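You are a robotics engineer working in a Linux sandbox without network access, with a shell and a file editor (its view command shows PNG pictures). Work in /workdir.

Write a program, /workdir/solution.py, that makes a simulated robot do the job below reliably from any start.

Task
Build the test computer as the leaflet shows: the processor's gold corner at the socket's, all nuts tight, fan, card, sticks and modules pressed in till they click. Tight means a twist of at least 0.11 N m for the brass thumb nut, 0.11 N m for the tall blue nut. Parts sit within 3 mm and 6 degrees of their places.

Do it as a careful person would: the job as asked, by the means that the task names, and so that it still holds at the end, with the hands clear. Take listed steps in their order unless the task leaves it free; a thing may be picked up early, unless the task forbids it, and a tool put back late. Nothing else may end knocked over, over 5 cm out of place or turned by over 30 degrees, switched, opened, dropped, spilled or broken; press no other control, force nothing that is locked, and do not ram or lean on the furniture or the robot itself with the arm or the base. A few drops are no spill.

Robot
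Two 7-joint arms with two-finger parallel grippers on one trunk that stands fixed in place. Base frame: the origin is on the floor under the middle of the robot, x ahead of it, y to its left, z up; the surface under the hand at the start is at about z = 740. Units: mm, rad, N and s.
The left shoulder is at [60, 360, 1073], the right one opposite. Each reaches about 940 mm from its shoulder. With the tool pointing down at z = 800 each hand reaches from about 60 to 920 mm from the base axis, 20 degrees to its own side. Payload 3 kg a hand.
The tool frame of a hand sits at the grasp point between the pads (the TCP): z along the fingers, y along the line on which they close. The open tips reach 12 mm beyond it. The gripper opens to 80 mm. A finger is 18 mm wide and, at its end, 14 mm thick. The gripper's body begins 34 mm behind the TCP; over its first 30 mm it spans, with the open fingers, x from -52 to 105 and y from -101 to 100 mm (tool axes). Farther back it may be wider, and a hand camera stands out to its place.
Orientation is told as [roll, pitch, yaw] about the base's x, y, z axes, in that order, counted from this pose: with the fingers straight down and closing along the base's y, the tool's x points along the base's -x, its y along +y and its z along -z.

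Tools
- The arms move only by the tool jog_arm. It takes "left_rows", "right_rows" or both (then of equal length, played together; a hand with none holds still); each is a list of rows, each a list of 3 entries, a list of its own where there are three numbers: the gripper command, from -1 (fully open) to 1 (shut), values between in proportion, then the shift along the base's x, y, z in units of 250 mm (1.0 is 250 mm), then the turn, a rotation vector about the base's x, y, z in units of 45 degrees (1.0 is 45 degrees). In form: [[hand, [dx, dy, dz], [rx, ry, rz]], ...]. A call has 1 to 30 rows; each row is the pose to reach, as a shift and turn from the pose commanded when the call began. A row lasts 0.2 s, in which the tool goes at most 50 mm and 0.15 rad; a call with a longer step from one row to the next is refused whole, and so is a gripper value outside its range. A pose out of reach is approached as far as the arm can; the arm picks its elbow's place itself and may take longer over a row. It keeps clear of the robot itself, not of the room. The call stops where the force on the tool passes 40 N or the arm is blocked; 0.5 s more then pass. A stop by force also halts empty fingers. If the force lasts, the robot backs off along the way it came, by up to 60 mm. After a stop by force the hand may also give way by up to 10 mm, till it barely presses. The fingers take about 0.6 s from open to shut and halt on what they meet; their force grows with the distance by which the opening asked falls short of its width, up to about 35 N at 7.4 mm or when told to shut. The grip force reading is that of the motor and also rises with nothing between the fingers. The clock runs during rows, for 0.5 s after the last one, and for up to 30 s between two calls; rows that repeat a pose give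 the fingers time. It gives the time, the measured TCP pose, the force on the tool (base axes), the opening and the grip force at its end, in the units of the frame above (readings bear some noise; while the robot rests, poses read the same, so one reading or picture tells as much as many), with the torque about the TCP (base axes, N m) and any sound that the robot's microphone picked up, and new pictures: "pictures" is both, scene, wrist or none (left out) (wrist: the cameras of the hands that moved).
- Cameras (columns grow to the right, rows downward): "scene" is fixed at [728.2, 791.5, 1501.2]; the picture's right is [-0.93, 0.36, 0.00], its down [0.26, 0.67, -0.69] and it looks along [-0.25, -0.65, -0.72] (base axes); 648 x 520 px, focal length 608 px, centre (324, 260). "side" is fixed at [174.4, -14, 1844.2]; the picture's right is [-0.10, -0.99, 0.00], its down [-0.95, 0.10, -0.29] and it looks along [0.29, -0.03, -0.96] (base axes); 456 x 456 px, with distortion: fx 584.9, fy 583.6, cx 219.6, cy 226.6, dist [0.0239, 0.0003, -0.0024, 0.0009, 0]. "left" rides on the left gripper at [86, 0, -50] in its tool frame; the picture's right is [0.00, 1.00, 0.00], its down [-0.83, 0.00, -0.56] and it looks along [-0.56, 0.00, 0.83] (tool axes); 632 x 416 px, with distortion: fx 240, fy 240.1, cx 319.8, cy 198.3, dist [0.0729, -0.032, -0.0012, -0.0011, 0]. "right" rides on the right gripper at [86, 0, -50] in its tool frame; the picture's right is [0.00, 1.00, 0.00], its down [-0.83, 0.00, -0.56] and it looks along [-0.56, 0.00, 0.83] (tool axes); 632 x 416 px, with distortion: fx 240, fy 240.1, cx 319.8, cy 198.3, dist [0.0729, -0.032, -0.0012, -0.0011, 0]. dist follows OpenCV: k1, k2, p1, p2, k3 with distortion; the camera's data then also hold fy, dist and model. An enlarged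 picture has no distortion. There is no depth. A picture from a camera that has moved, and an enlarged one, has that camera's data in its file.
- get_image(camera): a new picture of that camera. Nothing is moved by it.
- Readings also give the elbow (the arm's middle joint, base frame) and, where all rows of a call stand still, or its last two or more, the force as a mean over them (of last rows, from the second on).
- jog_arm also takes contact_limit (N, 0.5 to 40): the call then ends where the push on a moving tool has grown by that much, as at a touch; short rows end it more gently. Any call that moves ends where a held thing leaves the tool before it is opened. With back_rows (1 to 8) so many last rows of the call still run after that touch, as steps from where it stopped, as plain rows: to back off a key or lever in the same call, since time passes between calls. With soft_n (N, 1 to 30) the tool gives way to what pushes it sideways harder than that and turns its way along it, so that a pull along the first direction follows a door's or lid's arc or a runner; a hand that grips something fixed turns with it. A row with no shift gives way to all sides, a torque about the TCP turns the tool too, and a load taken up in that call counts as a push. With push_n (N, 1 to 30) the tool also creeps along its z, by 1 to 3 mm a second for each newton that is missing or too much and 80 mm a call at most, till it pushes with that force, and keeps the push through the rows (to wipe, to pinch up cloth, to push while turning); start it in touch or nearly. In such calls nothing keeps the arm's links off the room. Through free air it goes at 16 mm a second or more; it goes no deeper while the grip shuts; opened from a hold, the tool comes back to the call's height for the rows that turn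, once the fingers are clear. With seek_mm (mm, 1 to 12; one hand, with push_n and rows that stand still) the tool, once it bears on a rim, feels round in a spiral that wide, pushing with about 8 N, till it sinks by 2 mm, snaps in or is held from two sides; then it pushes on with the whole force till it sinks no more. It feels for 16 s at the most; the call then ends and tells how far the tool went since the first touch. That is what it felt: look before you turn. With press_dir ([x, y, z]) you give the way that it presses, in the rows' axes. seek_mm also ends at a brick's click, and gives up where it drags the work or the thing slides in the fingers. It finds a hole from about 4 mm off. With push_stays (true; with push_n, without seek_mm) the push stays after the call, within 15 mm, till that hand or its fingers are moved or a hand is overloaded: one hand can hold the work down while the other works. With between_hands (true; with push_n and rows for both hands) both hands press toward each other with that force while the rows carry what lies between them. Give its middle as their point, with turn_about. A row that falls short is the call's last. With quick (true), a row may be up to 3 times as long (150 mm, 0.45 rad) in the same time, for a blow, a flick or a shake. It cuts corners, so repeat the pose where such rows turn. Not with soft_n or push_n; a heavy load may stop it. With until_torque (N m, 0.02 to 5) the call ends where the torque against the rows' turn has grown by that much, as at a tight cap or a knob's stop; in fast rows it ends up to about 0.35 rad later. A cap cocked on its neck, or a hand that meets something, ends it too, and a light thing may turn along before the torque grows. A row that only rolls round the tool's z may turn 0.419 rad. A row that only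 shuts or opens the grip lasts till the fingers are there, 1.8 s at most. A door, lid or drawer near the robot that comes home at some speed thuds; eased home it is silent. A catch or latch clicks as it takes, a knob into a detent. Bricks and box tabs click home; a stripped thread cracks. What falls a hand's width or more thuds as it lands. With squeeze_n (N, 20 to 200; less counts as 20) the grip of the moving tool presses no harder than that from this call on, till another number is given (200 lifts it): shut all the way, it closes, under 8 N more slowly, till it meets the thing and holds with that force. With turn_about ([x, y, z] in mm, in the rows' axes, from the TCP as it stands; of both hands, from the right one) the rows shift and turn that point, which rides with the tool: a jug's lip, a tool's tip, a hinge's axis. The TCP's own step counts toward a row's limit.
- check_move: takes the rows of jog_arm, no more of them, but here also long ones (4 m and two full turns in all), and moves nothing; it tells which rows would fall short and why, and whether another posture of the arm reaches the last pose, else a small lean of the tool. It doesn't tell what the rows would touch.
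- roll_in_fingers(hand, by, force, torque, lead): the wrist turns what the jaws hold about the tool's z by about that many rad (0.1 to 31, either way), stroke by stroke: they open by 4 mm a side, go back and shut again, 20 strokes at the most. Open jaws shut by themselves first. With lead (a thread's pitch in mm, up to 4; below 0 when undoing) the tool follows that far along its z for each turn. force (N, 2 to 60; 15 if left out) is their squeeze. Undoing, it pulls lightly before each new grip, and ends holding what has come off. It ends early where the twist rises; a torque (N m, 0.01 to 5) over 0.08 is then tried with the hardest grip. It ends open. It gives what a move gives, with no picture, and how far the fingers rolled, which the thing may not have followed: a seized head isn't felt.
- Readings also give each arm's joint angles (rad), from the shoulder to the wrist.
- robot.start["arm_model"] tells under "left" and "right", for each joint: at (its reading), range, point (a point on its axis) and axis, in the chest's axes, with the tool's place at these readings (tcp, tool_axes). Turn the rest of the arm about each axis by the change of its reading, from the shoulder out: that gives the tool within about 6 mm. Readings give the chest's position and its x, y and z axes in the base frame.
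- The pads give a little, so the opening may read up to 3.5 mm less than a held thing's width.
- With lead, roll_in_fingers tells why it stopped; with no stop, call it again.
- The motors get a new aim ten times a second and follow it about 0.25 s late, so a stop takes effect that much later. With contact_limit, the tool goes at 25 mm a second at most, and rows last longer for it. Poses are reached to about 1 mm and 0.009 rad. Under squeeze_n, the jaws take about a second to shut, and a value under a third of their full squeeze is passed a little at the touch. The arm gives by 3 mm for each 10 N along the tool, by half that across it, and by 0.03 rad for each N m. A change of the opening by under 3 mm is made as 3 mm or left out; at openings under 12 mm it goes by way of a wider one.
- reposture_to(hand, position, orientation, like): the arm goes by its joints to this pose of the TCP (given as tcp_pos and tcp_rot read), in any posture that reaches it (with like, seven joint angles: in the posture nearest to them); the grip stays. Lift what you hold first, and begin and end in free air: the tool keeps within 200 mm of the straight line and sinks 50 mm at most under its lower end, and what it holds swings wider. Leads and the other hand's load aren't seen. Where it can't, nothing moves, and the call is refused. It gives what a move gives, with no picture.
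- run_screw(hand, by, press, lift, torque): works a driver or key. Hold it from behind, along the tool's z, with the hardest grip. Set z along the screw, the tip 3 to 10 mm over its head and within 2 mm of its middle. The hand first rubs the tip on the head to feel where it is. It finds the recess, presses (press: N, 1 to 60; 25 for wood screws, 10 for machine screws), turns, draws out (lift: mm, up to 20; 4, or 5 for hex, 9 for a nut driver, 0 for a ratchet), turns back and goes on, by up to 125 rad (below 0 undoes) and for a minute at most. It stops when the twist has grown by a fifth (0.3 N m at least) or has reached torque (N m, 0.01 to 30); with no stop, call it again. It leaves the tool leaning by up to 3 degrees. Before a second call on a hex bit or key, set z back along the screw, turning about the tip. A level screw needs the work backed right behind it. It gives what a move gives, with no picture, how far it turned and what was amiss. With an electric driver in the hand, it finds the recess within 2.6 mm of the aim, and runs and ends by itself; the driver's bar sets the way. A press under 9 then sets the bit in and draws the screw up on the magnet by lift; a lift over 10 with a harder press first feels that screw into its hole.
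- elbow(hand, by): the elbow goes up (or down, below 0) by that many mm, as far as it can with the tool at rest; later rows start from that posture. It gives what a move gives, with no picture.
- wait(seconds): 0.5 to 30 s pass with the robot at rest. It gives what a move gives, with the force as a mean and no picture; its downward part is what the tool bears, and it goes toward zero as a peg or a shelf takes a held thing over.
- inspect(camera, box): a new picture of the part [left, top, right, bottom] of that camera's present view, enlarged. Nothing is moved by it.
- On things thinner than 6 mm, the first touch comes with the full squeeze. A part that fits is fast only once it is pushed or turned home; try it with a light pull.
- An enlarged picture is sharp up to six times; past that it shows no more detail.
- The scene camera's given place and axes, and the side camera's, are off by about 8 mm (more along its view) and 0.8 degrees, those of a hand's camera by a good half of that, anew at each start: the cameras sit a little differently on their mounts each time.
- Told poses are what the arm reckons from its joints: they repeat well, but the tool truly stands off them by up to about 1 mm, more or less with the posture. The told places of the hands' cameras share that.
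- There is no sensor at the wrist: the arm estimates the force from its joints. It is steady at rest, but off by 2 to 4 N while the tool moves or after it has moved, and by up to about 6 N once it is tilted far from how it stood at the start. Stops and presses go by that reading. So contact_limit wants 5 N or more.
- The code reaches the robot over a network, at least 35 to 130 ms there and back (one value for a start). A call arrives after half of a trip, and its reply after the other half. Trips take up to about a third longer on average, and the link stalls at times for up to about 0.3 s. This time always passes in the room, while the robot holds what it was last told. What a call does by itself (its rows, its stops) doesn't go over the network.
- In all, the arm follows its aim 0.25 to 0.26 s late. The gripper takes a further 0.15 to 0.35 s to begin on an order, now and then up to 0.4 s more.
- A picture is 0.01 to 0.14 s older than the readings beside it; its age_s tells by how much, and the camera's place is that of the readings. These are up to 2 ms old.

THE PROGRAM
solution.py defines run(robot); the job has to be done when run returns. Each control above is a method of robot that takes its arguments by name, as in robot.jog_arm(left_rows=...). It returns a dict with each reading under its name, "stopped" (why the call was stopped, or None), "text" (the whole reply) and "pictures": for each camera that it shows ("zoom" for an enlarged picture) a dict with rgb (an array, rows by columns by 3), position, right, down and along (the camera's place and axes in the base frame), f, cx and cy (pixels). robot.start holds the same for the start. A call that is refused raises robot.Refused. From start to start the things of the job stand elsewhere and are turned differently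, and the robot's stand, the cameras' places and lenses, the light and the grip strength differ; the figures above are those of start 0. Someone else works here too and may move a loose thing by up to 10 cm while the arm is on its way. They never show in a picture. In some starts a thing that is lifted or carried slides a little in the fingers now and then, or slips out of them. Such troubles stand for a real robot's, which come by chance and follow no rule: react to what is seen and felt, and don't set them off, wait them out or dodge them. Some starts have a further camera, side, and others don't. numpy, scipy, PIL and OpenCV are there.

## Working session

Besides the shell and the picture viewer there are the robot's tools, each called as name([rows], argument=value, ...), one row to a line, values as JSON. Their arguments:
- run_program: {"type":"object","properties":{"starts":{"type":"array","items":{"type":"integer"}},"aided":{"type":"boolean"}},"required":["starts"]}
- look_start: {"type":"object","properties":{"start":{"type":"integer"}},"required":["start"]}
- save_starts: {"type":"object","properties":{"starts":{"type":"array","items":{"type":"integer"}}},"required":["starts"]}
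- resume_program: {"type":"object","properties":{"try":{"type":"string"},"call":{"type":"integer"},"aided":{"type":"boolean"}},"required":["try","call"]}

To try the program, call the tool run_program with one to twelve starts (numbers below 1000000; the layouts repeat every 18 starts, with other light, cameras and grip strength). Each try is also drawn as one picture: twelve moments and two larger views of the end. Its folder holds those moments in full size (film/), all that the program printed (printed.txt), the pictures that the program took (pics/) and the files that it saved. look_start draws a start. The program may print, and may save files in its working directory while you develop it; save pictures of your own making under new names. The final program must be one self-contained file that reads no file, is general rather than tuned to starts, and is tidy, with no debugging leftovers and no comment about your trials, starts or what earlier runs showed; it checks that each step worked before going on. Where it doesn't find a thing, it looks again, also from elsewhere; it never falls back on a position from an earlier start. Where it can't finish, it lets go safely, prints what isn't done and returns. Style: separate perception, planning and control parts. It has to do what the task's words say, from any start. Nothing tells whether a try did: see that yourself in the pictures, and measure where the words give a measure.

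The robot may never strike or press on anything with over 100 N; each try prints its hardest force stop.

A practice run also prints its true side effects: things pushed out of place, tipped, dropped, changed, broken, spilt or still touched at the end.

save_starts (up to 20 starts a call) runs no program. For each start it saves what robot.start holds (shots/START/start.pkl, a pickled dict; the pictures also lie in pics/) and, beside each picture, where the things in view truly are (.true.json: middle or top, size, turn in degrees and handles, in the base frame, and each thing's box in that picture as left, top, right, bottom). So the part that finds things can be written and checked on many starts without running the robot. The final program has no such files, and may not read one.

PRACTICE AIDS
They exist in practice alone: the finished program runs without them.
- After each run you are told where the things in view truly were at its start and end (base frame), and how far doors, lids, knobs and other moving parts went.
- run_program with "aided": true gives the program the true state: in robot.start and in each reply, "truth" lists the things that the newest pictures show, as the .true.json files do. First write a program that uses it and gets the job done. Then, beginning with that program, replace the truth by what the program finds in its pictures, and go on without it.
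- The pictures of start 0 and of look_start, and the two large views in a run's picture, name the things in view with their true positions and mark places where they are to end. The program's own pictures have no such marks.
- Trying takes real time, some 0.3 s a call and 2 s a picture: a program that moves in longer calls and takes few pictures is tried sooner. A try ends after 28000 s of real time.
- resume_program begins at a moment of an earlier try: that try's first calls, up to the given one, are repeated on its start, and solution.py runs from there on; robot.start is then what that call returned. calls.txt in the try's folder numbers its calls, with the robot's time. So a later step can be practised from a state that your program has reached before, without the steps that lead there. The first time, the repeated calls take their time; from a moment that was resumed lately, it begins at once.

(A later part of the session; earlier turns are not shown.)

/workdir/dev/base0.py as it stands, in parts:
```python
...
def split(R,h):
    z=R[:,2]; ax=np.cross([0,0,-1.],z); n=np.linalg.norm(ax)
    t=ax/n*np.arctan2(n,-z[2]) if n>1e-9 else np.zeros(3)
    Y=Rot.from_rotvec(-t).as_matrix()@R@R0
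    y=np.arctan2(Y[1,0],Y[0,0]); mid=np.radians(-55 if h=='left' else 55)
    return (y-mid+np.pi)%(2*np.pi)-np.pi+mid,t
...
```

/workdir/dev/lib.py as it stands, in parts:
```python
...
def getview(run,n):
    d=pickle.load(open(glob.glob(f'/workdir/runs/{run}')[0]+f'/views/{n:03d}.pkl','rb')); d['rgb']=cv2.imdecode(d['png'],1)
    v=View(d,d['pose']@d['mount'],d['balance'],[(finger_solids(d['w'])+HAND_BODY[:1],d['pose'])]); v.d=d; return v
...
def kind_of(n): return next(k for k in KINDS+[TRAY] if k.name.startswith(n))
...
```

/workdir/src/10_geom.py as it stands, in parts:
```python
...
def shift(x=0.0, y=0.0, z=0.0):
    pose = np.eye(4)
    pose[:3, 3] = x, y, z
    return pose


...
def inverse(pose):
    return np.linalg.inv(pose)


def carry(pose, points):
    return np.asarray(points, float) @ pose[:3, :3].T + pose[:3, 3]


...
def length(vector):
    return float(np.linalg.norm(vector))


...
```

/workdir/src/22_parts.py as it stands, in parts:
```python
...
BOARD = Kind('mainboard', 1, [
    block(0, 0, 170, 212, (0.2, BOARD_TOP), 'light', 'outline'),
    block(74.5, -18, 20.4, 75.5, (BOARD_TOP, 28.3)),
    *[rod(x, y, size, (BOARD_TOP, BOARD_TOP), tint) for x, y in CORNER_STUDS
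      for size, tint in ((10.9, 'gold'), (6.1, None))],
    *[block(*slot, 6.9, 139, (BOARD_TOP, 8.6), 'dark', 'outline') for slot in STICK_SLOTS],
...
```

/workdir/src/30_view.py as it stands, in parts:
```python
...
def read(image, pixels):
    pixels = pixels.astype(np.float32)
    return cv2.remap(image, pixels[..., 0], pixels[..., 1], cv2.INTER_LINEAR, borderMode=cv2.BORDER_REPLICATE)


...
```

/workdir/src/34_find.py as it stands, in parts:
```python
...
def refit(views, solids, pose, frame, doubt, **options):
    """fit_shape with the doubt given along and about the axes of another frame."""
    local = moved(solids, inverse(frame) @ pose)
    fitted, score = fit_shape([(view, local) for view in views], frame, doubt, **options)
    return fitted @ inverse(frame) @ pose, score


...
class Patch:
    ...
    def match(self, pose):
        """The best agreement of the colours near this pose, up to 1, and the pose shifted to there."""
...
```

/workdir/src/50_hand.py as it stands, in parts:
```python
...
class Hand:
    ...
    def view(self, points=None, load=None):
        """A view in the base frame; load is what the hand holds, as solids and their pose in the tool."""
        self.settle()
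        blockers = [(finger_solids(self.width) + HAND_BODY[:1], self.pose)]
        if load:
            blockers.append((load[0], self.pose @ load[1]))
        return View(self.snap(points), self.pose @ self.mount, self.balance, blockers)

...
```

```bash
cd /workdir; cat dev/lib.py | cut -c1-260; cat dev/slides.py | cut -c1-260; cat dev/lg.sh dev/watch.sh dev/build.sh dev/sub.py; ls runs | tail -30; du -sh runs; df -h . | tail -1
```

```text
import glob,pickle,sys,time
for _f in sorted(glob.glob('/workdir/src/*.py')): exec(compile(open(_f).read(),_f,'exec'))
np.set_printoptions(precision=2,suppress=True,linewidth=200)
def load(run): return pickle.load(open(glob.glob(f'/workdir/runs/{run}')[0]+'/log.pkl','rb'))
def told(p):
    M=np.array([p['right'],p['down'],p['along']]).T; u,s,v=np.linalg.svd(M); T=np.eye(4); T[:3,:3]=u@v; T[:3,3]=p['position']; return T
def tcp(p):
    T=np.eye(4); T[:3,:3]=p['R']; T[:3,3]=p['tcp']; return T
NOM=np.eye(4); NOM[:3,:3]=np.array([[0,1,0],[-np.cos(np.radians(34)),0,-np.sin(np.radians(34))],[-np.sin(np.radians(34)),0,np.cos(np.radians(34))]]).T; NOM[:3,3]=86,0,-50
def six(T): return np.r_[T[:3,3],Rotation.from_matrix(T[:3,:3]).as_rotvec(degrees=True)]
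def overlay(view,items,scale=1,gamma=0.7,crop=None):
    im=(255*(np.clip(view.rgb,0,255)/255)**gamma).astype(np.uint8)[...,::-1].copy()
    im=cv2.resize(im,None,fx=scale,fy=scale,interpolation=cv2.INTER_CUBIC)
    for solids,pose in items:
        P,N,t,o=edge_points(solids,pose,view,900)
        for q,k in zip(view.project(carry(pose,P)),t):
            q=(q+0.5)*scale-0.5
            im[int(round(q[1])),int(round(q[0]))]=(0,0,255) if k else (255,0,255)
            if scale>1.4: cv2.circle(im,(int(q[0]*16),int(q[1]*16)),10,(0,0,255) if k else (255,0,255),-1,cv2.LINE_AA,4)
    if crop: im=im[int(crop[1]*scale):int(crop[3]*scale),int(crop[0]*scale):int(crop[2]*scale)]
    return im
def sheet(ims,cols,name='/workdir/v/a.png',labels=None):
    h=max(i.shape[0] for i in ims); w=max(i.shape[1] for i in ims); rows=(len(ims)+cols-1)//cols
    o=np.zeros((rows*h,cols*w,3),np.uint8)
    for k,i in enumerate(ims):
        i=i.copy()
        if labels: cv2.putText(i,str(labels[k]),(3,14),0,0.5,(0,255,255),1)
        o[(k//cols)*h:(k//cols)*h+i.shape[0],(k%cols)*w:(k%cols)*w+i.shape[1]]=i
    cv2.imwrite(name,o)
def ray(view,uv):
    f=(np.array(uv,float)-view.centre)/view.focal
    return view.camera[:3,:3]@np.r_[f,1]
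def onplane(view,uv,axis,val,pose=np.eye(4)):
    B=inverse(pose); e=carry(B,view.eye); r=B[:3,:3]@ray(view,uv)
    return e+r*(val-e[axis])/r[axis]
def measure(make,par,sets,free,its=5,reach=(1.5,1.0,0.7,0.5,0.5,0.5,0.5,0.5),prior=1.0,verbose=True):
    """make(par,extra)->solids; sets: list of dict(views=[(view,extra)],pose,doubt). Joint fit of dimensions and poses."""
    par=dict(par); p0=dict(par); nf=len(free)
    for it in range(its):
        H=np.eye(nf)*prior; b=np.array([p0[k]-par[k] for k in free],float)*prior; keep=[]; errs=[]; cache={}
        for S in sets:
            basis=np.diag(np.array(S['doubt'],float))[np.array(S['doubt'])>0]
            Js,Ks,es,ws=[],[],[],[]
            for v,x in S['views']:
                if x not in cache: cache[x]=(make(par,x),[make({**par,k:par[k]+0.01},x) for k in free])
                sol,alts=cache[x]
                ev=Evidence(sol,S['pose'],v,reach[it]*3,700)
                if len(ev.points)<5: continue
                e,s=ev.nearest(S['pose'],max(reach[it]*ev.scale*0.6,0.8))
                K=np.zeros((len(e),nf))
                for o in set(ev.owner):
                    m=ev.owner==o; P=ev.points[m]; a=sol[o].starts; d=sol[o].ends-a
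                    t=np.clip(np.einsum('pek,ek->pe',P[:,None]-a,d)/np.maximum((d*d).sum(1),1e-9),0,1)
                    i=np.linalg.norm(a+t[...,None]*d-P[:,None],axis=2).argmin(1); t=t[np.arange(len(P)),i]
                    for k,alt in enumerate(alts):
                        Q=alt[o].starts[i]+(alt[o].ends-alt[o].starts)[i]*t[:,None]
                        K[m,k]=np.sum((v.project(carry(S['pose'],Q))-ev.pixels[m])*ev.normals[m],1)/0.01
                Js.append(ev.rates(S['pose'],basis) if len(basis) else np.zeros((len(e),0))); Ks.append(K); es.append(e)
                ws.append(s/(1+(e/max(reach[it]*ev.scale*0.5,0.8))**2)**2)
                errs.append(e[s>0.4])
            J,K,e,w=np.vstack(Js),np.vstack(Ks),np.concatenate(es),np.concatenate(ws)
            A=np.linalg.inv(J.T@(J*w[:,None])+np.eye(len(basis))*1.0); B=J.T@(K*w[:,None]); c=J.T@(w*e)
            H+=K.T@(K*w[:,None])-B.T@A@B; b+=K.T@(w*e)-B.T@A@c; keep.append((S,basis,A,B,c))
        d=np.linalg.solve(H,b) if nf else np.zeros(0)
        for k,x in zip(free,d): par[k]+=x
        for S,basis,A,B,c in keep:
            if len(basis): S['pose']=nudged(S['pose'],(A@(c-B@d))@basis)
    sd=np.sqrt(np.diag(np.linalg.inv(H))) if nf else []
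    if verbose: print('rms',round(1.48*np.median(abs(np.concatenate(errs))),2),' '.join(f'{k}={par[k]:.2f}'+('?' if s>0.3 else '') for k,s in zip(free,sd)))
    return par
def ba_mount(t,r):
    T=NOM@turn(*r); T[:3,3]+=t; return T
BA={4:((4.68,4.73,-4.21),(0.44,-0.68,0.06)),22:((-8.24,-1.07,1.8),(0.24,-0.48,0.27)),9:((-1.23,4.23,0.98),(-0.58,-0.48,0.42))}
def getview(run,n):
    d=pickle.load(open(glob.glob(f'/workdir/runs/{run}')[0]+f'/views/{n:03d}.pkl','rb')); d['rgb']=cv2.imdecode(d['png'],1)
    v=View(d,d['pose']@d['mount'],d['balance'],[(finger_solids(d['w'])+HAND_BODY[:1],d['pose'])]); v.d=d; return v
def allviews(run,tag=None):
    n=len(glob.glob(glob.glob(f'/workdir/runs/{run}')[0]+'/views/*.pkl')); V=[getview(run,i+1) for i in range(n)]
    return [v for v in V if tag is None or v.d['tag']==tag]
def show(v,scale=1,gamma=0.7): return overlay(v,[],scale,gamma)
def tri(pairs):
    A=np.zeros((3,3));b=np.zeros(3)
    for v,uv in pairs:
        r=unit(ray(v,uv)); M=np.eye(3)-np.outer(r,r); A+=M; b+=M@v.eye
    return np.linalg.solve(A,b)
def ortho(v,pose,xs,ys,z,S,gamma=0.6,grid=10):
    X,Y=np.meshgrid(np.arange(xs[1],xs[0],-1/S),np.arange(ys[1],ys[0],-1/S),indexing='ij')
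    im=read(v.rgb,v.project(carry(pose,np.stack([X,Y,np.full_like(X,z)],-1))))
    im=(255*(np.clip(im,0,255)/255)**gamma).astype('u1')[...,::-1].copy()
    if grid:
        for x in range(int(np.ceil(xs[0]/grid))*grid,int(xs[1])+1,grid):
            r=int(round((xs[1]-x)*S)); cv2.line(im,(0,r),(8,r),(0,0,255)); cv2.putText(im,str(x),(9,r+4),0,0.35,(0,0,255))
            for y in range(int(np.ceil(ys[0]/grid))*grid,int(ys[1])+1,grid): cv2.circle(im,(int(round((ys[1]-y)*S)),r),1,(0,0,255),-1)
        for y in range(int(np.ceil(ys[0]/grid))*grid,int(ys[1])+1,grid):
            c=int(round((ys[1]-y)*S)); cv2.putText(im,str(y),(c-10,12),0,0.35,(0,0,255))
    return im
def old005(i):
    p=load('005_start0')[i]; m=MOUNT0[p['cam']]; v=View(p,tcp(p)@m,(.98,.98,1.045),[(finger_solids(80)+HAND_BODY[:1],tcp(p))]); return v
MOUNT0={'left':getview('010*',7).d['mount'],'right':getview('010*',24).d['mount']}
import re
def kind_of(n): return next(k for k in KINDS+[TRAY] if k.name.startswith(n))
_PL=[FRAME_PLACE]+[p for ps in STEPS for p in ps]
def restore(d):
    sc=Scene(d['tray']); sc.seen=np.unpackbits(d['seen'])[:len(sc.seen)]>0
    for n,pose,pl,done in d['things']:
        t=Thing(kind_of(n),pose); t.place=None if pl is None else _PL[pl]; t.done=done; sc.things.append(t)
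    return sc
def ids(run):
    out=[]
    for l in open(glob.glob(f'/workdir/runs/{run}')[0]+'/log.txt'):
        m=re.match(r'\[\d+\] id v(\d+) (.*?) ([\d.-]+) \[(.*)\] yaw (\S+) tilt (\d+)',l)
        if m: out.append((int(m[1]),kind_of(m[2]),float(m[3]),np.array(m[4].split(),float)))
    return out
def reid(run,n):
    _,kind,m0,pos=next(e for e in ids(run) if e[0]==n); v=getview(run,n)
    if not v.d['state']: return v,kind,*identify(v,kind,v.project(pos),unblocked(v),lambda *a:TABLE)
    sc=restore(v.d['state']); vb=v.behind(sc.blockers())
    px=(np.array(v.rgb.shape[1::-1])-1)/2 if kind.radius<100 and v.inside(v.project(pos),60) and length(v.project(pos)-[316,208])<90 else v.project(pos+(0,0,8))
    m,pose=identify(vb,kind,px,sc.unexplained(vb,kind)&unblocked(v),sc.support); return vb,kind,m,pose
def idsheet(items,cols=3,scale=0.66):
    ims=[];lab=[]
    for run,n in items:
        v,k,m,pose=reid(run,n); ims.append(cv2.resize(overlay(v,[(k.solids,pose)]),None,fx=scale,fy=scale,interpolation=cv2.INTER_AREA) if scale<1 else overlay(v,[(k.solids,pose)],scale)); lab.append(f'{run[-2:]} v{n} {k.name[:6]} {m:.2f} c{colour_score(v,k,po
    sheet(ims,cols,labels=lab)
def wire(v,items,scale=1,col=(0,0,255)):
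    im=show(v,scale)
    for solids,pose in items:
        eye=carry(inverse(pose),v.eye)
        for s in solids:
            if s.show=='none': continue
            a,b,_=s.edges_from(eye)
            for p,q in zip(a,b):
                P=carry(pose,np.linspace(p,q,20)); P=P[(P-v.eye)@v.camera[:3,2]>5]
                if len(P)>1: cv2.polylines(im,[np.clip(((v.project(P)+.5)*scale-.5)*16,-1e6,1e6).astype(np.int32)],False,col,1,cv2.LINE_AA,4)
    return im
def tl(T): return f'({T[0,3]:.0f},{T[1,3]:.0f},{T[2,3]:.0f} y{heading(T[:3,1])-90:.0f} p{np.degrees(np.arcsin(np.clip(T[2,0],-1,1))):.0f})'
def state(run,call):
    folder=glob.glob(f'/workdir/runs/{run}')[0]; files=sorted(glob.glob(folder+'/states/*.pkl')); first=pickle.load(open(files[0],'rb'))
    d=pickle.load(open([f for f in files if int(f[-8:-4])<=call][-1],'rb')); sc=restore(d['scene'])
    for t in sc.things: t.pose=t.pose.copy(); t.pose[:3,:3]=Rotation.from_matrix(t.pose[:3,:3]).as_matrix()
    P=Planner(sc,{k:Arm(first['start'],k) for k in('left','right')}); P.busy_side=d['busy']; return sc,P
def trs(t): return f'{t.thing.kind.name} {t.pick.side} {t.cost:.1f} {tl(t.pick.tool)} c{t.pick.cost:.1f} -> {tl(t.put.tool)} c{t.put.cost:.1f} {"PLACE" if t.place else "ASIDE"} {t.hold.tool[:3,3].round(1)}' if t.thing else 'none'
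exec(open('/workdir/dev/lib.py').read())
KEY={'spacer':'spacer','mainboard':'mainboard','brass nut':'brass','blue nut':'tall blue','processor':'processor','heat sink':'heat sink','fan':'fan','memory stick':'memory','network card':'network','yellow module':'yellow','red module':'red ','purple module':
for d in sorted(sum((glob.glob(f'/workdir/runs/{a}*') for a in sys.argv[1:]),[])):
    out=[];first=None;n=0
    for l in open(d+'/log.txt'):
        if 'TRANSFER' in l: first=None
        m=re.match(r'\[(\d+)\] sight v(\d+) (.*?) ([\d.]+) \[(.*)\]',l)
        if m:
            v=pickle.load(open(f'{d}/views/{int(m[2]):03d}.pkl','rb')); T=[t for t in v['truth'] or [] if KEY[m[3]] in t['name']]
            if not T: continue
            t=min(T,key=lambda t:length(t['centre']-v['pose'][:3,3])); p=carry(inverse(v['pose']),t['centre'])
            if length(p)>120: continue
            if first is None: first=p,t['tilt']; continue
            s=np.array(m[5].split(),float); n+=1
            if length(p-first[0])>1.8 or np.abs(s[:3]).max()>1.3: out.append(f"\n   v{m[2]} {m[3][:3]} true {(p-first[0]).round(1)} tilt {first[1]}->{t['tilt']} seen {s[[0,2,4]]}")
    print(d[-11:],n,*out)
#!/bin/bash
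# lg.sh RUN_start from to [width]
awk -F'[][]' -v a=$2 -v b=$3 '$2>=a && $2<=b' /workdir/runs/$1/log.txt | sed -e 's/ T [-0-9. ]* w / w /' | grep -v '] ==' | sed -e 's/ E [-0-9]* [0-9]* / /' -e 's/stops so far[^|]*//' | cut -c1-${4:-150}
#!/bin/bash
# watch.sh RUN : condensed logs
for d in /workdir/runs/$1*; do echo "#### $(basename $d)"; grep -E "TROUBLE|END|REFUSED|ASIDE" $d/log.txt | grep -v "can be brought" | cut -c1-110; done
#!/bin/bash
# build.sh [extra files]: solution.py = src + extras
cd /workdir; cat src/*.py "$@" | sed -e :a -e '/^\n*$/{$d;N;ba' -e '}' > solution.py; python3 -m py_compile solution.py
import os; os.chdir('/workdir/src')
def sub(path, a, b):
    import glob; path=glob.glob(path+'*')[0]
    s=open(path).read(); assert s.count(a)==1,(path,a,s.count(a)); open(path,'w').write(s.replace(a,b))
012_start0
013_start0
014_start0
015_start0
016_start0
017_start0
018_start54
018_start55
018_start56
018_start57
018_start58
018_start59
019_start3
020_start72
020_start73
021_start73
022_start72
022_start73
022_start76
022_start77
022_start78
023_start0
024_start90
024_start91
024_start92
024_start93
024_start94
024_start95
024_start96
024_start97
1.4G	runs
/dev/vda        252G  3.0G   79G   4% /
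```

```bash
cd /workdir; cat > dev/t6.py <<'EOF'
exec(open('/workdir/dev/lib.py').read())
KEY={'spacer':'spacer','mainboard':'mainboard','brass nut':'brass','blue nut':'tall blue','processor':'processor','heat sink':'heat sink','fan':'fan','memory stick':'memory','network card':'network','yellow module':'yellow','red module':'red ','purple module':'purple'}
def sight(view,kind,guess,doubt):
    tool=view.d['pose']; swivel=0.5*doubt*(kind is BOARD)
    pose,_=refit([view],kind.against_board,tool@guess,tool,(doubt,0,doubt,swivel,1.5*doubt,swivel))
    pose,score=refit([view],kind.against_board,pose,tool,(1,0.4,1,0.4,1.5,0.4),rounds=2)
    return inverse(tool)@pose,score
def stay(view,kind,guess):
    tool=view.d['pose']
    return refit([view],kind.against_board,tool@guess,tool,(0.25,0.25,0.25,0,0,0),rounds=1)[1]
def apart(kind,a,b): return np.linalg.norm(carry(a,kind.corners)-carry(b,kind.corners),axis=1).max()
def pairs(pats):
  for d in sorted(sum((glob.glob(f'/workdir/runs/{a}*') for a in pats),[])):
    run=d.split('/')[-1]; first=None
    for l in open(d+'/log.txt'):
        if 'TRANSFER' in l: first=None
        m=re.match(r'\[(\d+)\] sight v(\d+) (.*?) ([\d.]+) \[(.*)\]',l)
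        if not m: continue
        v=getview(run,int(m[2])); kind=kind_of(m[3]); tool=v.d['pose']
        T=[t for t in v.d['truth'] or [] if KEY[m[3]] in t['name']]
        p=carry(inverse(tool),min(T,key=lambda t:length(t['centre']-tool[:3,3]))['centre']) if T else None
        if p is not None and length(p)>120: p=None
        if first is None:
            th=min([t for t in v.d['state']['things'] if t[0]==kind.name],key=lambda t:length(t[1][:3,3]-tool[:3,3]))
            g=inverse(tool)@th[1]
            if kind is not BOARD: g=shift(y=-carry(g,kind.middle*[1,1,1])[1])@g
            first=(v,p,g,int(m[2])); continue
        yield run,kind,first,v,int(m[2]),(None if p is None or first[1] is None else p-first[1])
if __name__=='__main__':
  for run,kind,(v0,p0,g,n0),v,n,true in pairs(sys.argv[1:]):
    s0,q0=sight(v0,kind,g,2); s1,q1=sight(v,kind,s0,5); q=stay(v,kind,s0); a=apart(kind,s0,s1)
    if a>1.2 or (true is not None and length(true)>1.8): print(run[-2:],n0,n,kind.name[:6],f'first {q0:.2f} stay {q:.2f} free {q1:.2f} apart {a:.1f} true',None if true is None else true.round(1))
EOF
time python3 dev/t6.py 024 022
```

```text
72 62 63 mainbo first 0.88 stay 0.28 free 0.83 apart 9.4 true [-0.4 -0.3  1. ]
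72 80 81 mainbo first 0.88 stay 0.57 free 0.83 apart 3.8 true [-0.3 -0.3  0.7]
72 80 82 mainbo first 0.88 stay 0.57 free 0.83 apart 3.9 true [-0.1 -0.   0.9]
73 53 54 mainbo first 0.83 stay 0.62 free 0.79 apart 1.7 true [-0.9  1.3  0.3]
73 73 74 mainbo first 0.78 stay 0.70 free 0.75 apart 1.3 true [0.7 0.4 0.7]
73 129 130 proces first 0.61 stay 0.58 free 0.67 apart 3.3 true [ 0.9 -0.8  0.1]
73 129 132 proces first 0.61 stay 0.58 free 0.67 apart 3.3 true [ 0.2 -0.1  0.6]
76 65 66 mainbo first 0.88 stay 0.32 free 0.86 apart 9.9 true [1.1 0.2 1.7]
76 65 67 mainbo first 0.88 stay 0.30 free 0.85 apart 10.0 true [1.7 0.3 1.9]
76 122 123 blue n first 0.42 stay 0.34 free 0.46 apart 8.0 true [-0.4 -0.4 -0.3]
77 68 69 mainbo first 0.88 stay 0.16 free 0.84 apart 14.7 true [ 1.5 -0.5 -0.2]
77 68 70 mainbo first 0.88 stay 0.15 free 0.84 apart 16.1 true [2.  0.1 0.3]
78 68 69 mainbo first 0.90 stay 0.27 free 0.82 apart 10.3 true [1.2 0.2 2.2]
78 68 70 mainbo first 0.90 stay 0.28 free 0.87 apart 10.3 true [ 1.4 -0.2  1.5]
78 133 137 blue n first 0.82 stay 0.56 free 0.74 apart 1.4 true [-1.2 -0.8  0.1]
78 140 141 blue n first 0.82 stay 0.34 free 0.93 apart 3.7 true [-0.2 -0.7  3.3]
78 144 145 blue n first 0.81 stay 0.23 free 0.94 apart 5.9 true [-0.3 -0.   4.9]
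78 160 161 blue n first 0.83 stay 0.43 free 0.90 apart 2.6 true [1.6 0.3 1.8]
78 168 169 blue n first 0.86 stay 0.85 free 0.88 apart 1.7 true [ 0.2  0.4 -0.3]
78 172 173 blue n first 0.85 stay 0.86 free 0.88 apart 1.6 true [ 0.2 -0.5  0.6]
78 176 177 blue n first 0.85 stay 0.21 free 0.84 apart 5.0 true [ 1.3 -0.2  4.6]
90 60 61 mainbo first 0.88 stay 0.46 free 0.83 apart 5.1 true [-0.7  0.5  1.3]
90 73 74 mainbo first 0.85 stay 0.61 free 0.82 apart 3.7 true [-0.5 -1.8  1.2]
90 73 75 mainbo first 0.85 stay 0.61 free 0.81 apart 3.8 true [-1.  -1.9  1.5]
90 114 115 brass  first 0.05 stay 0.02 free 0.78 apart 2.1 true [-0.   0.2  0.3]
90 172 173 memory first 0.91 stay 0.84 free 0.85 apart 2.4 true [-0.   0.1 -0.1]
90 197 198 red mo first 0.79 stay 0.81 free 0.81 apart 2.1 true None
91 52 53 mainbo first 0.88 stay 0.34 free 0.85 apart 6.0 true [ 0.6 -0.5  0.8]
91 65 66 spacer first 0.91 stay 0.09 free 0.95 apart 2.0 true [0.5 1.  1. ]
91 72 73 mainbo first 0.84 stay 0.58 free 0.81 apart 4.0 true [-0.2 -0.4  0.8]
91 72 74 mainbo first 0.84 stay 0.58 free 0.80 apart 4.1 true [-1.3 -0.2  1.1]
91 171 172 memory first 0.87 stay 0.79 free 0.81 apart 4.5 true [-0.8 -0.1 -0.2]
91 179 180 memory first 0.85 stay 0.79 free 0.83 apart 3.2 true [-0.1  0.5  0.4]
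91 179 181 memory first 0.85 stay 0.80 free 0.85 apart 3.0 true [-0.5  0.1 -0.1]
91 196 197 red mo first 0.71 stay 0.78 free 0.79 apart 1.3 true None
91 202 203 purple first 0.37 stay 0.32 free 0.46 apart 10.0 true None
91 202 204 purple first 0.37 stay 0.36 free 0.47 apart 10.6 true None
92 67 68 mainbo first 0.90 stay 0.62 free 0.86 apart 2.7 true [ 0.5 -0.  -0. ]
92 67 69 mainbo first 0.90 stay 0.61 free 0.86 apart 2.8 true [ 0.2 -0.1  0.7]
92 135 136 blue n first 0.80 stay 0.61 free 0.55 apart 6.0 true [ 0.5 -0.9 -0.2]
92 169 170 memory first 0.89 stay 0.82 free 0.85 apart 4.9 true [-0.4  0.4  0.3]
92 169 171 memory first 0.89 stay 0.82 free 0.85 apart 5.0 true [-0.   0.   0.4]
92 176 177 memory first 0.85 stay 0.84 free 0.87 apart 3.5 true [0.3 0.9 0.1]
92 176 178 memory first 0.85 stay 0.87 free 0.89 apart 1.8 true [-0.4  0.6  0.1]
92 184 185 memory first 0.47 stay 0.49 free 0.51 apart 3.7 true [-0.3 -0.5 -0.2]
93 113 114 brass  first 0.01 stay 0.03 free 0.74 apart 2.2 true [ 0.6 -0.6  0.8]
93 183 184 memory first 0.86 stay 0.79 free 0.82 apart 5.6 true [ 0.1 -0.2 -0.1]
93 183 185 memory first 0.86 stay 0.80 free 0.83 apart 1.8 true [-0.  -0.6  0.2]
93 183 186 memory first 0.86 stay 0.79 free 0.80 apart 3.5 true [-0.3 -1.3  0.1]
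93 193 194 memory first 0.83 stay 0.81 free 0.85 apart 2.3 true [ 0.2 -0.3 -0.4]
93 202 203 networ first 0.63 stay 0.65 free 0.66 apart 1.2 true [ 0.1 -0.4 -0.1]
93 209 211 red mo first 0.75 stay 0.85 free 0.78 apart 1.3 true None
94 67 68 mainbo first 0.91 stay 0.16 free 0.84 apart 19.2 true [ 1.4 -0.2  1.5]
94 67 69 mainbo first 0.91 stay 0.15 free 0.83 apart 20.5 true [ 1.3 -0.3  1. ]
94 67 70 mainbo first 0.91 stay 0.15 free 0.83 apart 20.6 true [ 2.1 -0.5  0.9]
95 66 67 mainbo first 0.87 stay 0.15 free 0.80 apart 15.0 true [ 1.8 -0.2  0.1]
95 66 68 mainbo first 0.87 stay 0.14 free 0.79 apart 16.7 true [ 1.8 -0.7  1.1]
96 69 70 mainbo first 0.89 stay 0.57 free 0.80 apart 2.7 true [0.7 0.1 0.8]
96 85 86 brass  first 0.11 stay 0.05 free 0.79 apart 2.7 true [-0.4 -0.2  1.1]
97 61 62 mainbo first 0.89 stay 0.64 free 0.87 apart 3.2 true [ 0.1 -0.1 -0.1]
97 74 75 mainbo first 0.89 stay 0.28 free 0.85 apart 10.4 true [-1.5 -0.4  1.1]
97 74 76 mainbo first 0.89 stay 0.24 free 0.84 apart 11.1 true [-0.8  0.4  2.1]
real	0m21.216s
user	0m41.887s
sys	0m0.188s
```

```bash
cd /workdir; for d in runs/018* runs/02[0-4]*; do grep -B3 "TROUBLE.*slipped" $d/log.txt | grep -vE "g[1-9][0-9] >|sight|build" | sed -e 's/ T [-0-9. ]* w / w /' -e 's/ E [-0-9]* [0-9]* / /' -e 's/| F[-0-9 ]* w/w/' | cut -c1-170 | sed "s/^/${d: -2} /"; done | grep -v '\-\-$' | head -70
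```

```text
72 [187] l  4r g0  > 829.7 408.5 771.9 | 0.0 -8.0 -0.8 w 10.6 
72 [188] l  28r g0  > 604.5 336.9 841.8 | 3.0 -3.5 -37.9 w 0.0 row 15: the held thing left the tool
72 [189] l  3r g18  > 604.5 337.0 841.7 | 2.9 -3.6 -37.8 w 18.0 
72 [189] TROUBLE the mainboard slipped out of the fingers
91 [624] r  4r g0  > 572.5 -296.7 775.8 | 0.3 4.1 8.9 w 49.2 
91 [625] r  16r g0  > 581.2 -253.5 865.8 | 0.1 3.7 22.3 w 0.0 row 7: the held thing left the tool
91 [626] r  3r g58  > 581.3 -253.2 865.7 | 0.1 3.6 22.3 w 58.1 
91 [626] TROUBLE the fan slipped out of the fingers
91 [799] r  4r g0  > 559.3 -101.1 840.7 | 0.1 0.6 24.5 w 21.8 
91 [800] r  27r g0  > 553.4 12.8 865.5 | 0.1 0.1 179.3 w 7.4 heard: pop
91 [801] r  3r g30  > 553.4 12.7 865.3 | 0.1 0.0 179.3 w 29.2 
91 [801] TROUBLE the purple module slipped out of the fingers
94 [335] l  4r g0  > 496.2 175.5 774.1 | -0.2 0.1 -75.0 w 0.0 row 4: the held thing left the tool
94 [336] l  3r g26  > 496.2 175.6 773.9 | -0.3 0.1 -75.0 w 26.0 
94 [336] TROUBLE the brass nut slipped out of the fingers
94 [423] l  4r g0  > 491.2 176.3 775.1 | 0.1 -0.1 -165.0 w 18.0 
94 [424] l  10r g0  > 515.5 121.9 835.3 | -0.5 0.0 -168.7 w 0.0 row 5: the held thing left the tool
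94 [425] l  3r g26  > 515.5 121.1 835.2 | -0.4 0.0 -168.7 w 26.0 
94 [425] TROUBLE the brass nut slipped out of the fingers
95 [374] l  4r g0  > 471.6 163.6 774.1 | 0.2 4.0 -30.0 w 17.5 
95 [375] l  8r g0  > 471.0 163.7 783.2 | 0.1 4.0 -30.0 w 0.0 row 1: the held thing left the tool
95 [376] l  3r g26  > 471.0 163.7 782.9 | 0.1 4.0 -30.0 w 26.0 
95 [376] TROUBLE the brass nut slipped out of the fingers
97 [252] r  4r g0  > 448.9 27.7 772.3 | 0.0 -0.1 135.2 w 17.2 stops so far: 1, the hardest at 40 N
97 [253] r  18r g0  > 461.4 14.9 844.3 | 0.2 -0.3 129.5 w 0.0 stops so far: 1, the hardest at 40 N | row 4: the held thing left the tool
97 [254] r  3r g26  > 461.5 14.7 844.1 | 0.1 -0.3 129.5 w 26.0 stops so far: 1, the hardest at 40 N
97 [254] TROUBLE the brass nut slipped out of the fingersgrep: warning: stray \ before -
```

```bash
cd /workdir; grep -hE "TRANSFER (red|purple|yellow|mem|net)" runs/024_start9[013]/log.txt | cut -c1-140; dev/lg.sh 024_start93 655 690 140 | grep -v "sight\|build\|again"
```

```text
[600] TRANSFER memory stick right 3.0 (675,-234,779 y90 p0) -> (671,63,822 y-270 p0) PLACE [ 0. 52. 34.]
[629] TRANSFER memory stick right 1.8 (717,-233,773 y90 p0) -> (579,62,816 y-270 p0) PLACE [ 0. 52. 28.]
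[660] TRANSFER network card right 2.0 (676,-154,795 y-0 p0) -> (624,102,840 y1 p-0) PLACE [ 0. 0. 50.]
[690] TRANSFER red module right 1.5 (567,-340,780 y0 p4) -> (695,75,825 y-180 p4) PLACE [ 0. 0. 35.]
[652] TRANSFER memory stick right 3.0 (674,-283,779 y90 p0) -> (671,15,822 y90 p0) PLACE [ 0. 52. 34.]
[681] TRANSFER memory stick right 1.8 (716,-283,773 y-270 p0) -> (578,16,816 y90 p0) PLACE [ 0. 52. 28.]
[716] TRANSFER network card right 1.5 (676,-203,795 y0 p0) -> (625,56,839 y-0 p0) PLACE [ 0. 0. 50.]
[744] TRANSFER red module right 1.7 (566,-390,780 y-0 p4) -> (694,27,824 y-0 p4) PLACE [ 0. 0. 35.]
[765] TRANSFER purple module right 1.0 (622,-290,784 y-0 p0) -> (554,12,827 y-0 p0) PLACE [ 0. 0. 39.]
[790] TRANSFER purple module right 2.3 (558,-98,827 y23 p0) -> (554,12,830 y-180 p-0) PLACE [ 0. 0. 42.]
[635] TRANSFER memory stick right 3.0 (667,-283,779 y-270 p0) -> (622,14,822 y90 p-0) PLACE [ 0. 52. 34.]
[670] TRANSFER memory stick right 2.0 (625,-283,773 y-270 p0) -> (529,15,815 y90 p-0) PLACE [ 0. 52. 28.]
[701] TRANSFER network card right 1.6 (626,-203,795 y-0 p0) -> (576,55,839 y-0 p-0) PLACE [ 0. 0. 50.]
[725] TRANSFER red module right 1.6 (517,-390,780 y0 p0) -> (645,26,824 y-0 p-0) PLACE [ 0. 0. 35.]
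[754] TRANSFER purple module right 1.2 (572,-290,784 y0 p4) -> (505,11,826 y-0 p4) PLACE [ 0. 0. 39.]
[774] TRANSFER yellow module right 46.4 (475,-462,754 y41 p10) -> (414,69,754 y-240 p10) ASIDE [-7.4 0. 29.3]
[792] TRANSFER yellow module right 26.7 (411,74,754 y-240 p46) -> (498,-63,826 y-0 p-44) PLACE [-7.3 0. 35.6]
[656] r  3r g0  > 620.7 14.5 828.7 | -0.1 0.5 89.8 | F 1 1 0 w 5.8 
[657] r  4r g0 contact=6 > 621.7 14.9 820.9 | -0.4 0.8 89.7 | F 0 1 1 w 5.8 row 4: TOUCH
[657] height memory stick 0.7 xy [0.6 0.1]
[658] r  3r g15  > 621.7 14.9 820.9 | 0.0 1.0 89.8 | F 1 1 1 w 14.7 
[659] r  6r g15  > 620.7 14.7 885.6 | 0.0 1.0 89.7 | F 2 1 -1 w 14.7 
[661] seated v189 memory stick 0.84 [ 0.4 0.1 1. -0.4 0.2 0.1]
[662] r  13r g0  > 620.9 -44.0 873.7 | 0.3 -0.1 -0.7 | F 1 2 -0 w 0.0 
[666] r  3r g0  > 620.9 -44.1 840.1 | 0.2 0.0 -0.5 | F 1 1 -2 w 0.0 
[667] r  5r g0 contact=6 > 621.2 -44.1 833.7 | 0.2 0.0 -0.5 | F 2 2 -0 w 0.0 row 5: TOUCH
[668] r  8r g0 push_n=30 > 621.1 -44.1 832.5 | 0.1 -0.3 -0.6 | F -11 -7 30 w 0.0 heard: snap
[669] r  2r g0  > 621.1 -44.1 832.6 | 0.1 -0.1 -0.6 | F -4 -2 12 w 0.0 
[670] r  6r g40  > 620.2 -44.2 891.2 | 0.1 -0.1 -0.6 | F 1 2 -2 w 40.0 
[670] TROUBLE the right hand did not arrive: out of reach
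[670] TRANSFER memory stick right 2.0 (625,-283,773 y-270 p0) -> (529,15,815 y90 p-0) PLACE [ 0. 52. 28.]
[671] r  15r g31  > 625.1 -282.4 839.3 | 0.0 -0.1 90.3 | F 0 1 -1 w 31.0 
[674] r  3r g15  > 625.4 -283.9 799.1 | 0.0 -0.1 90.2 | F 2 2 0 w 15.0 
[675] r  6r g15 contact=10 > 625.7 -283.1 773.5 | 0.1 -0.1 89.8 | F 1 1 1 w 15.0 
[676] r  3r g0  > 625.4 -283.1 773.5 | 0.1 -0.1 89.8 | F -0 2 1 w 6.6 
[679] r  4r g0  > 625.3 -283.0 789.5 | 0.1 -0.1 89.7 | F 1 -0 -2 w 6.6 
[680] r  14r g0  > 528.9 15.6 851.2 | 0.0 -0.3 89.8 | F 1 1 1 w 6.6 
[685] r  3r g0  > 529.0 16.0 823.7 | -0.1 0.9 89.8 | F 1 1 -1 w 6.6 
[686] r  4r g0 contact=6 > 529.9 15.8 815.5 | -0.1 0.9 89.7 | F 1 1 2 w 6.6 row 4: TOUCH
[686] height memory stick 0.9 xy [ 0.6 -0.1]
[687] r  3r g15  > 529.9 15.6 814.3 | -0.1 0.9 89.7 | F 0 1 -0 w 14.6 
[688] r  6r g15  > 529.9 15.4 879.6 | -0.1 0.9 89.7 | F 1 3 -1 w 14.6 
[690] seated v197 memory stick 0.91 [ 0.1 0.1 0.7 -0. 0.5 -0.2]
```

```bash
cd /workdir; cat src/40_arm.py | sed -n 1,125p | grep -vE '^\s*$' | head -120
```

```text
# ---------------------------------------------------------------------------
# Planning: the arm's joints and the tool's way
# ---------------------------------------------------------------------------
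WRIST = 207.0
class Arm:
    """One arm's kinematics, from the model that the robot gives."""
    def __init__(self, start, side):
        model = start['arm_model'][side]
        chest = np.array(start['chest position'], float)
        self.sign = 1 if side == 'left' else -1
        self.rest = np.array(model['at'], float)
        self.limits = np.array(model['range'], float)
        self.points = np.array(model['point'], float) + chest
        self.axes = unit(model['axis'])
        self.tool = shift(*(model['tcp'] + chest))
        self.tool[:3, :3] = Rotation.from_matrix(np.array(model['tool_axes']).T).as_matrix()
        self.strains = {}
    def forward(self, joints):
        """The tool's pose, and each joint's point and axis."""
        turns = Rotation.from_rotvec(self.axes * (joints - self.rest)[:, None]).as_matrix()
        rotation, offset = np.eye(3), np.zeros(3)
        points, axes = np.empty((7, 3)), np.empty((7, 3))
        for k in range(7):
            points[k], axes[k] = rotation @ self.points[k] + offset, rotation @ self.axes[k]
            rotation = rotation @ turns[k]
            offset = points[k] - rotation @ self.points[k]
        pose = shift(*offset)
        pose[:3, :3] = rotation
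        return pose @ self.tool, points, axes
    def spare(self, joints):
        return np.minimum(joints - self.limits[:, 0], self.limits[:, 1] - joints)
    def reach(self, joints, target, rounds=3, upright=0.0):
        """The nearest joints that put the tool at the target, kept off their limits.
        upright draws the elbow upward, or else into line with a wrist that is nearly straight.
        """
        joints = np.array(joints, float)
        for _ in range(rounds):
            pose, points, axes = self.forward(joints)
            error = np.r_[(target[:3, 3] - pose[:3, 3]) / 400, np.radians(turn_between(pose, target))]
            rates = np.hstack([np.cross(axes, pose[:3, 3] - points) / 400, axes]).T
            wish, free = np.zeros(7), np.ones(7)
            wish[[2, 4]] = -upright * joints[[2, 4]] * (1, 2.5 * ramp(joints[5], 0.9, 0.4))
            for _ in range(2):
                used = rates * free
                step = wish * free + used.T @ np.linalg.solve(used @ used.T + 1e-4 * np.eye(6), error - used @ wish)
                stuck = self.spare(joints + step) < np.minimum(0.15, self.spare(joints))
                if not stuck.any():
                    break
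                free[stuck] = 0
            joints += step / max(1.0, np.abs(step).max() / 0.4)
        return joints
    def wrist(self, pose):
        """The way from the shoulder to the wrist."""
        return pose[:3, 3] - WRIST * pose[:3, 2] - self.points[0]
    def twist(self, pose):
        """About how far a pose turns the last joint from the middle of its range."""
        return wrap(heading(pose[:3, 1]) - 90 - heading(self.wrist(pose)) + 45 * self.sign)
    def yaw_and_lean(self, pose):
        """An orientation as a yaw within the wrist's range, then a lean as a rotation vector."""
        lean = aligning(-UP, pose[:3, 2])
        yaw = heading((inverse(lean) @ pose @ DOWNWARD)[:3, 0])
        middle = heading(self.wrist(pose)) - 45 * self.sign
        return middle + wrap(yaw - middle), turn_between(np.eye(4), lean)
    def levelled(self, pose):
        """The pose without its lean, and turned no further than the wrist has to spare."""
        twist = self.twist(pose)
        return tool_pose(pose[:3, 3], self.yaw_and_lean(pose)[0] - twist + np.clip(twist, -70, 70))
    def may_reach(self, pose):
        return length(self.wrist(pose)) < 800 and self.sign * pose[1, 3] > -260 and abs(self.twist(pose)) < 152
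    def posture(self, pose):
        """The joints for a pose, come to from the tool pointing down with the elbow up."""
        yaw, lean = self.yaw_and_lean(pose)
        wrist = self.wrist(pose)
        bearing = heading(wrist)
        joints = np.array([-self.sign * np.radians(bearing), 0.3, 0, 1.8, 0, 1.0, self.sign * np.radians(yaw - bearing)])
        for share in np.linspace(0, 1, 2 + int(length(lean) / 15))[length(lean) < 1:]:
            stage = shift(*self.points[0] + wrist) @ turn(*share * lean) @ turn(z=yaw) @ DOWNWARD @ shift(z=WRIST)
            joints = self.reach(joints, stage, rounds=4, upright=0.3)
        return self.reach(joints, pose, rounds=4)
    def strain(self, pose):
        """How awkward a pose is for the arm, from 0 up and infinite out of reach; and the elbow's y."""
        key = tuple(np.round(np.r_[pose[:3, 3] / 8, pose[:3, 1] * 20, pose[:3, 2] * 20]))
        if key not in self.strains:
            joints = self.posture(pose)
            tool, points, _ = self.forward(joints)
            spare = self.spare(joints).min()
            reached = length(tool[:3, 3] - pose[:3, 3]) < 1 and spare > 0.16 and joints[3] > 0.75
            cost = (12 * max(0.0, 0.45 - spare) + 8 * max(0.0, 1.2 - joints[3]) + 2 * abs(joints[2])
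                    + 4 * max(0.0, 0.5 - abs(joints[5])) * (1 + abs(joints[4])))
            self.strains[key] = cost if reached else np.inf, points[3, 1]
        return self.strains[key]
    def follow(self, joints, stops):
        """The joints all along a move through some stops, as the arm's own control would take them."""
        track = [np.array(joints, float)]
        for start, end in zip(stops, stops[1:]):
            for pose in self.way(start, end, 25, 6):
                track.append(self.reach(track[-1], pose, rounds=2))
        return np.array(track)
    def way(self, start, end, step=40.0, twist=7.0):
        """Poses from start to end, in a straight line and turning the way that the wrist can."""
        (yaw, lean), (last_yaw, last_lean) = self.yaw_and_lean(start), self.yaw_and_lean(end)
        travel = end[:3, 3] - start[:3, 3]
        swing = np.hypot(last_yaw - yaw, length(last_lean - lean))
        count = max(1, int(np.ceil(max(length(travel) / step, swing / twist))))
        return [shift(*(start[:3, 3] + share * travel)) @ turn(*(lean + share * (last_lean - lean)))
                @ turn(z=yaw + share * (last_yaw - yaw)) @ DOWNWARD for share in np.arange(1, count + 1) / count]
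```

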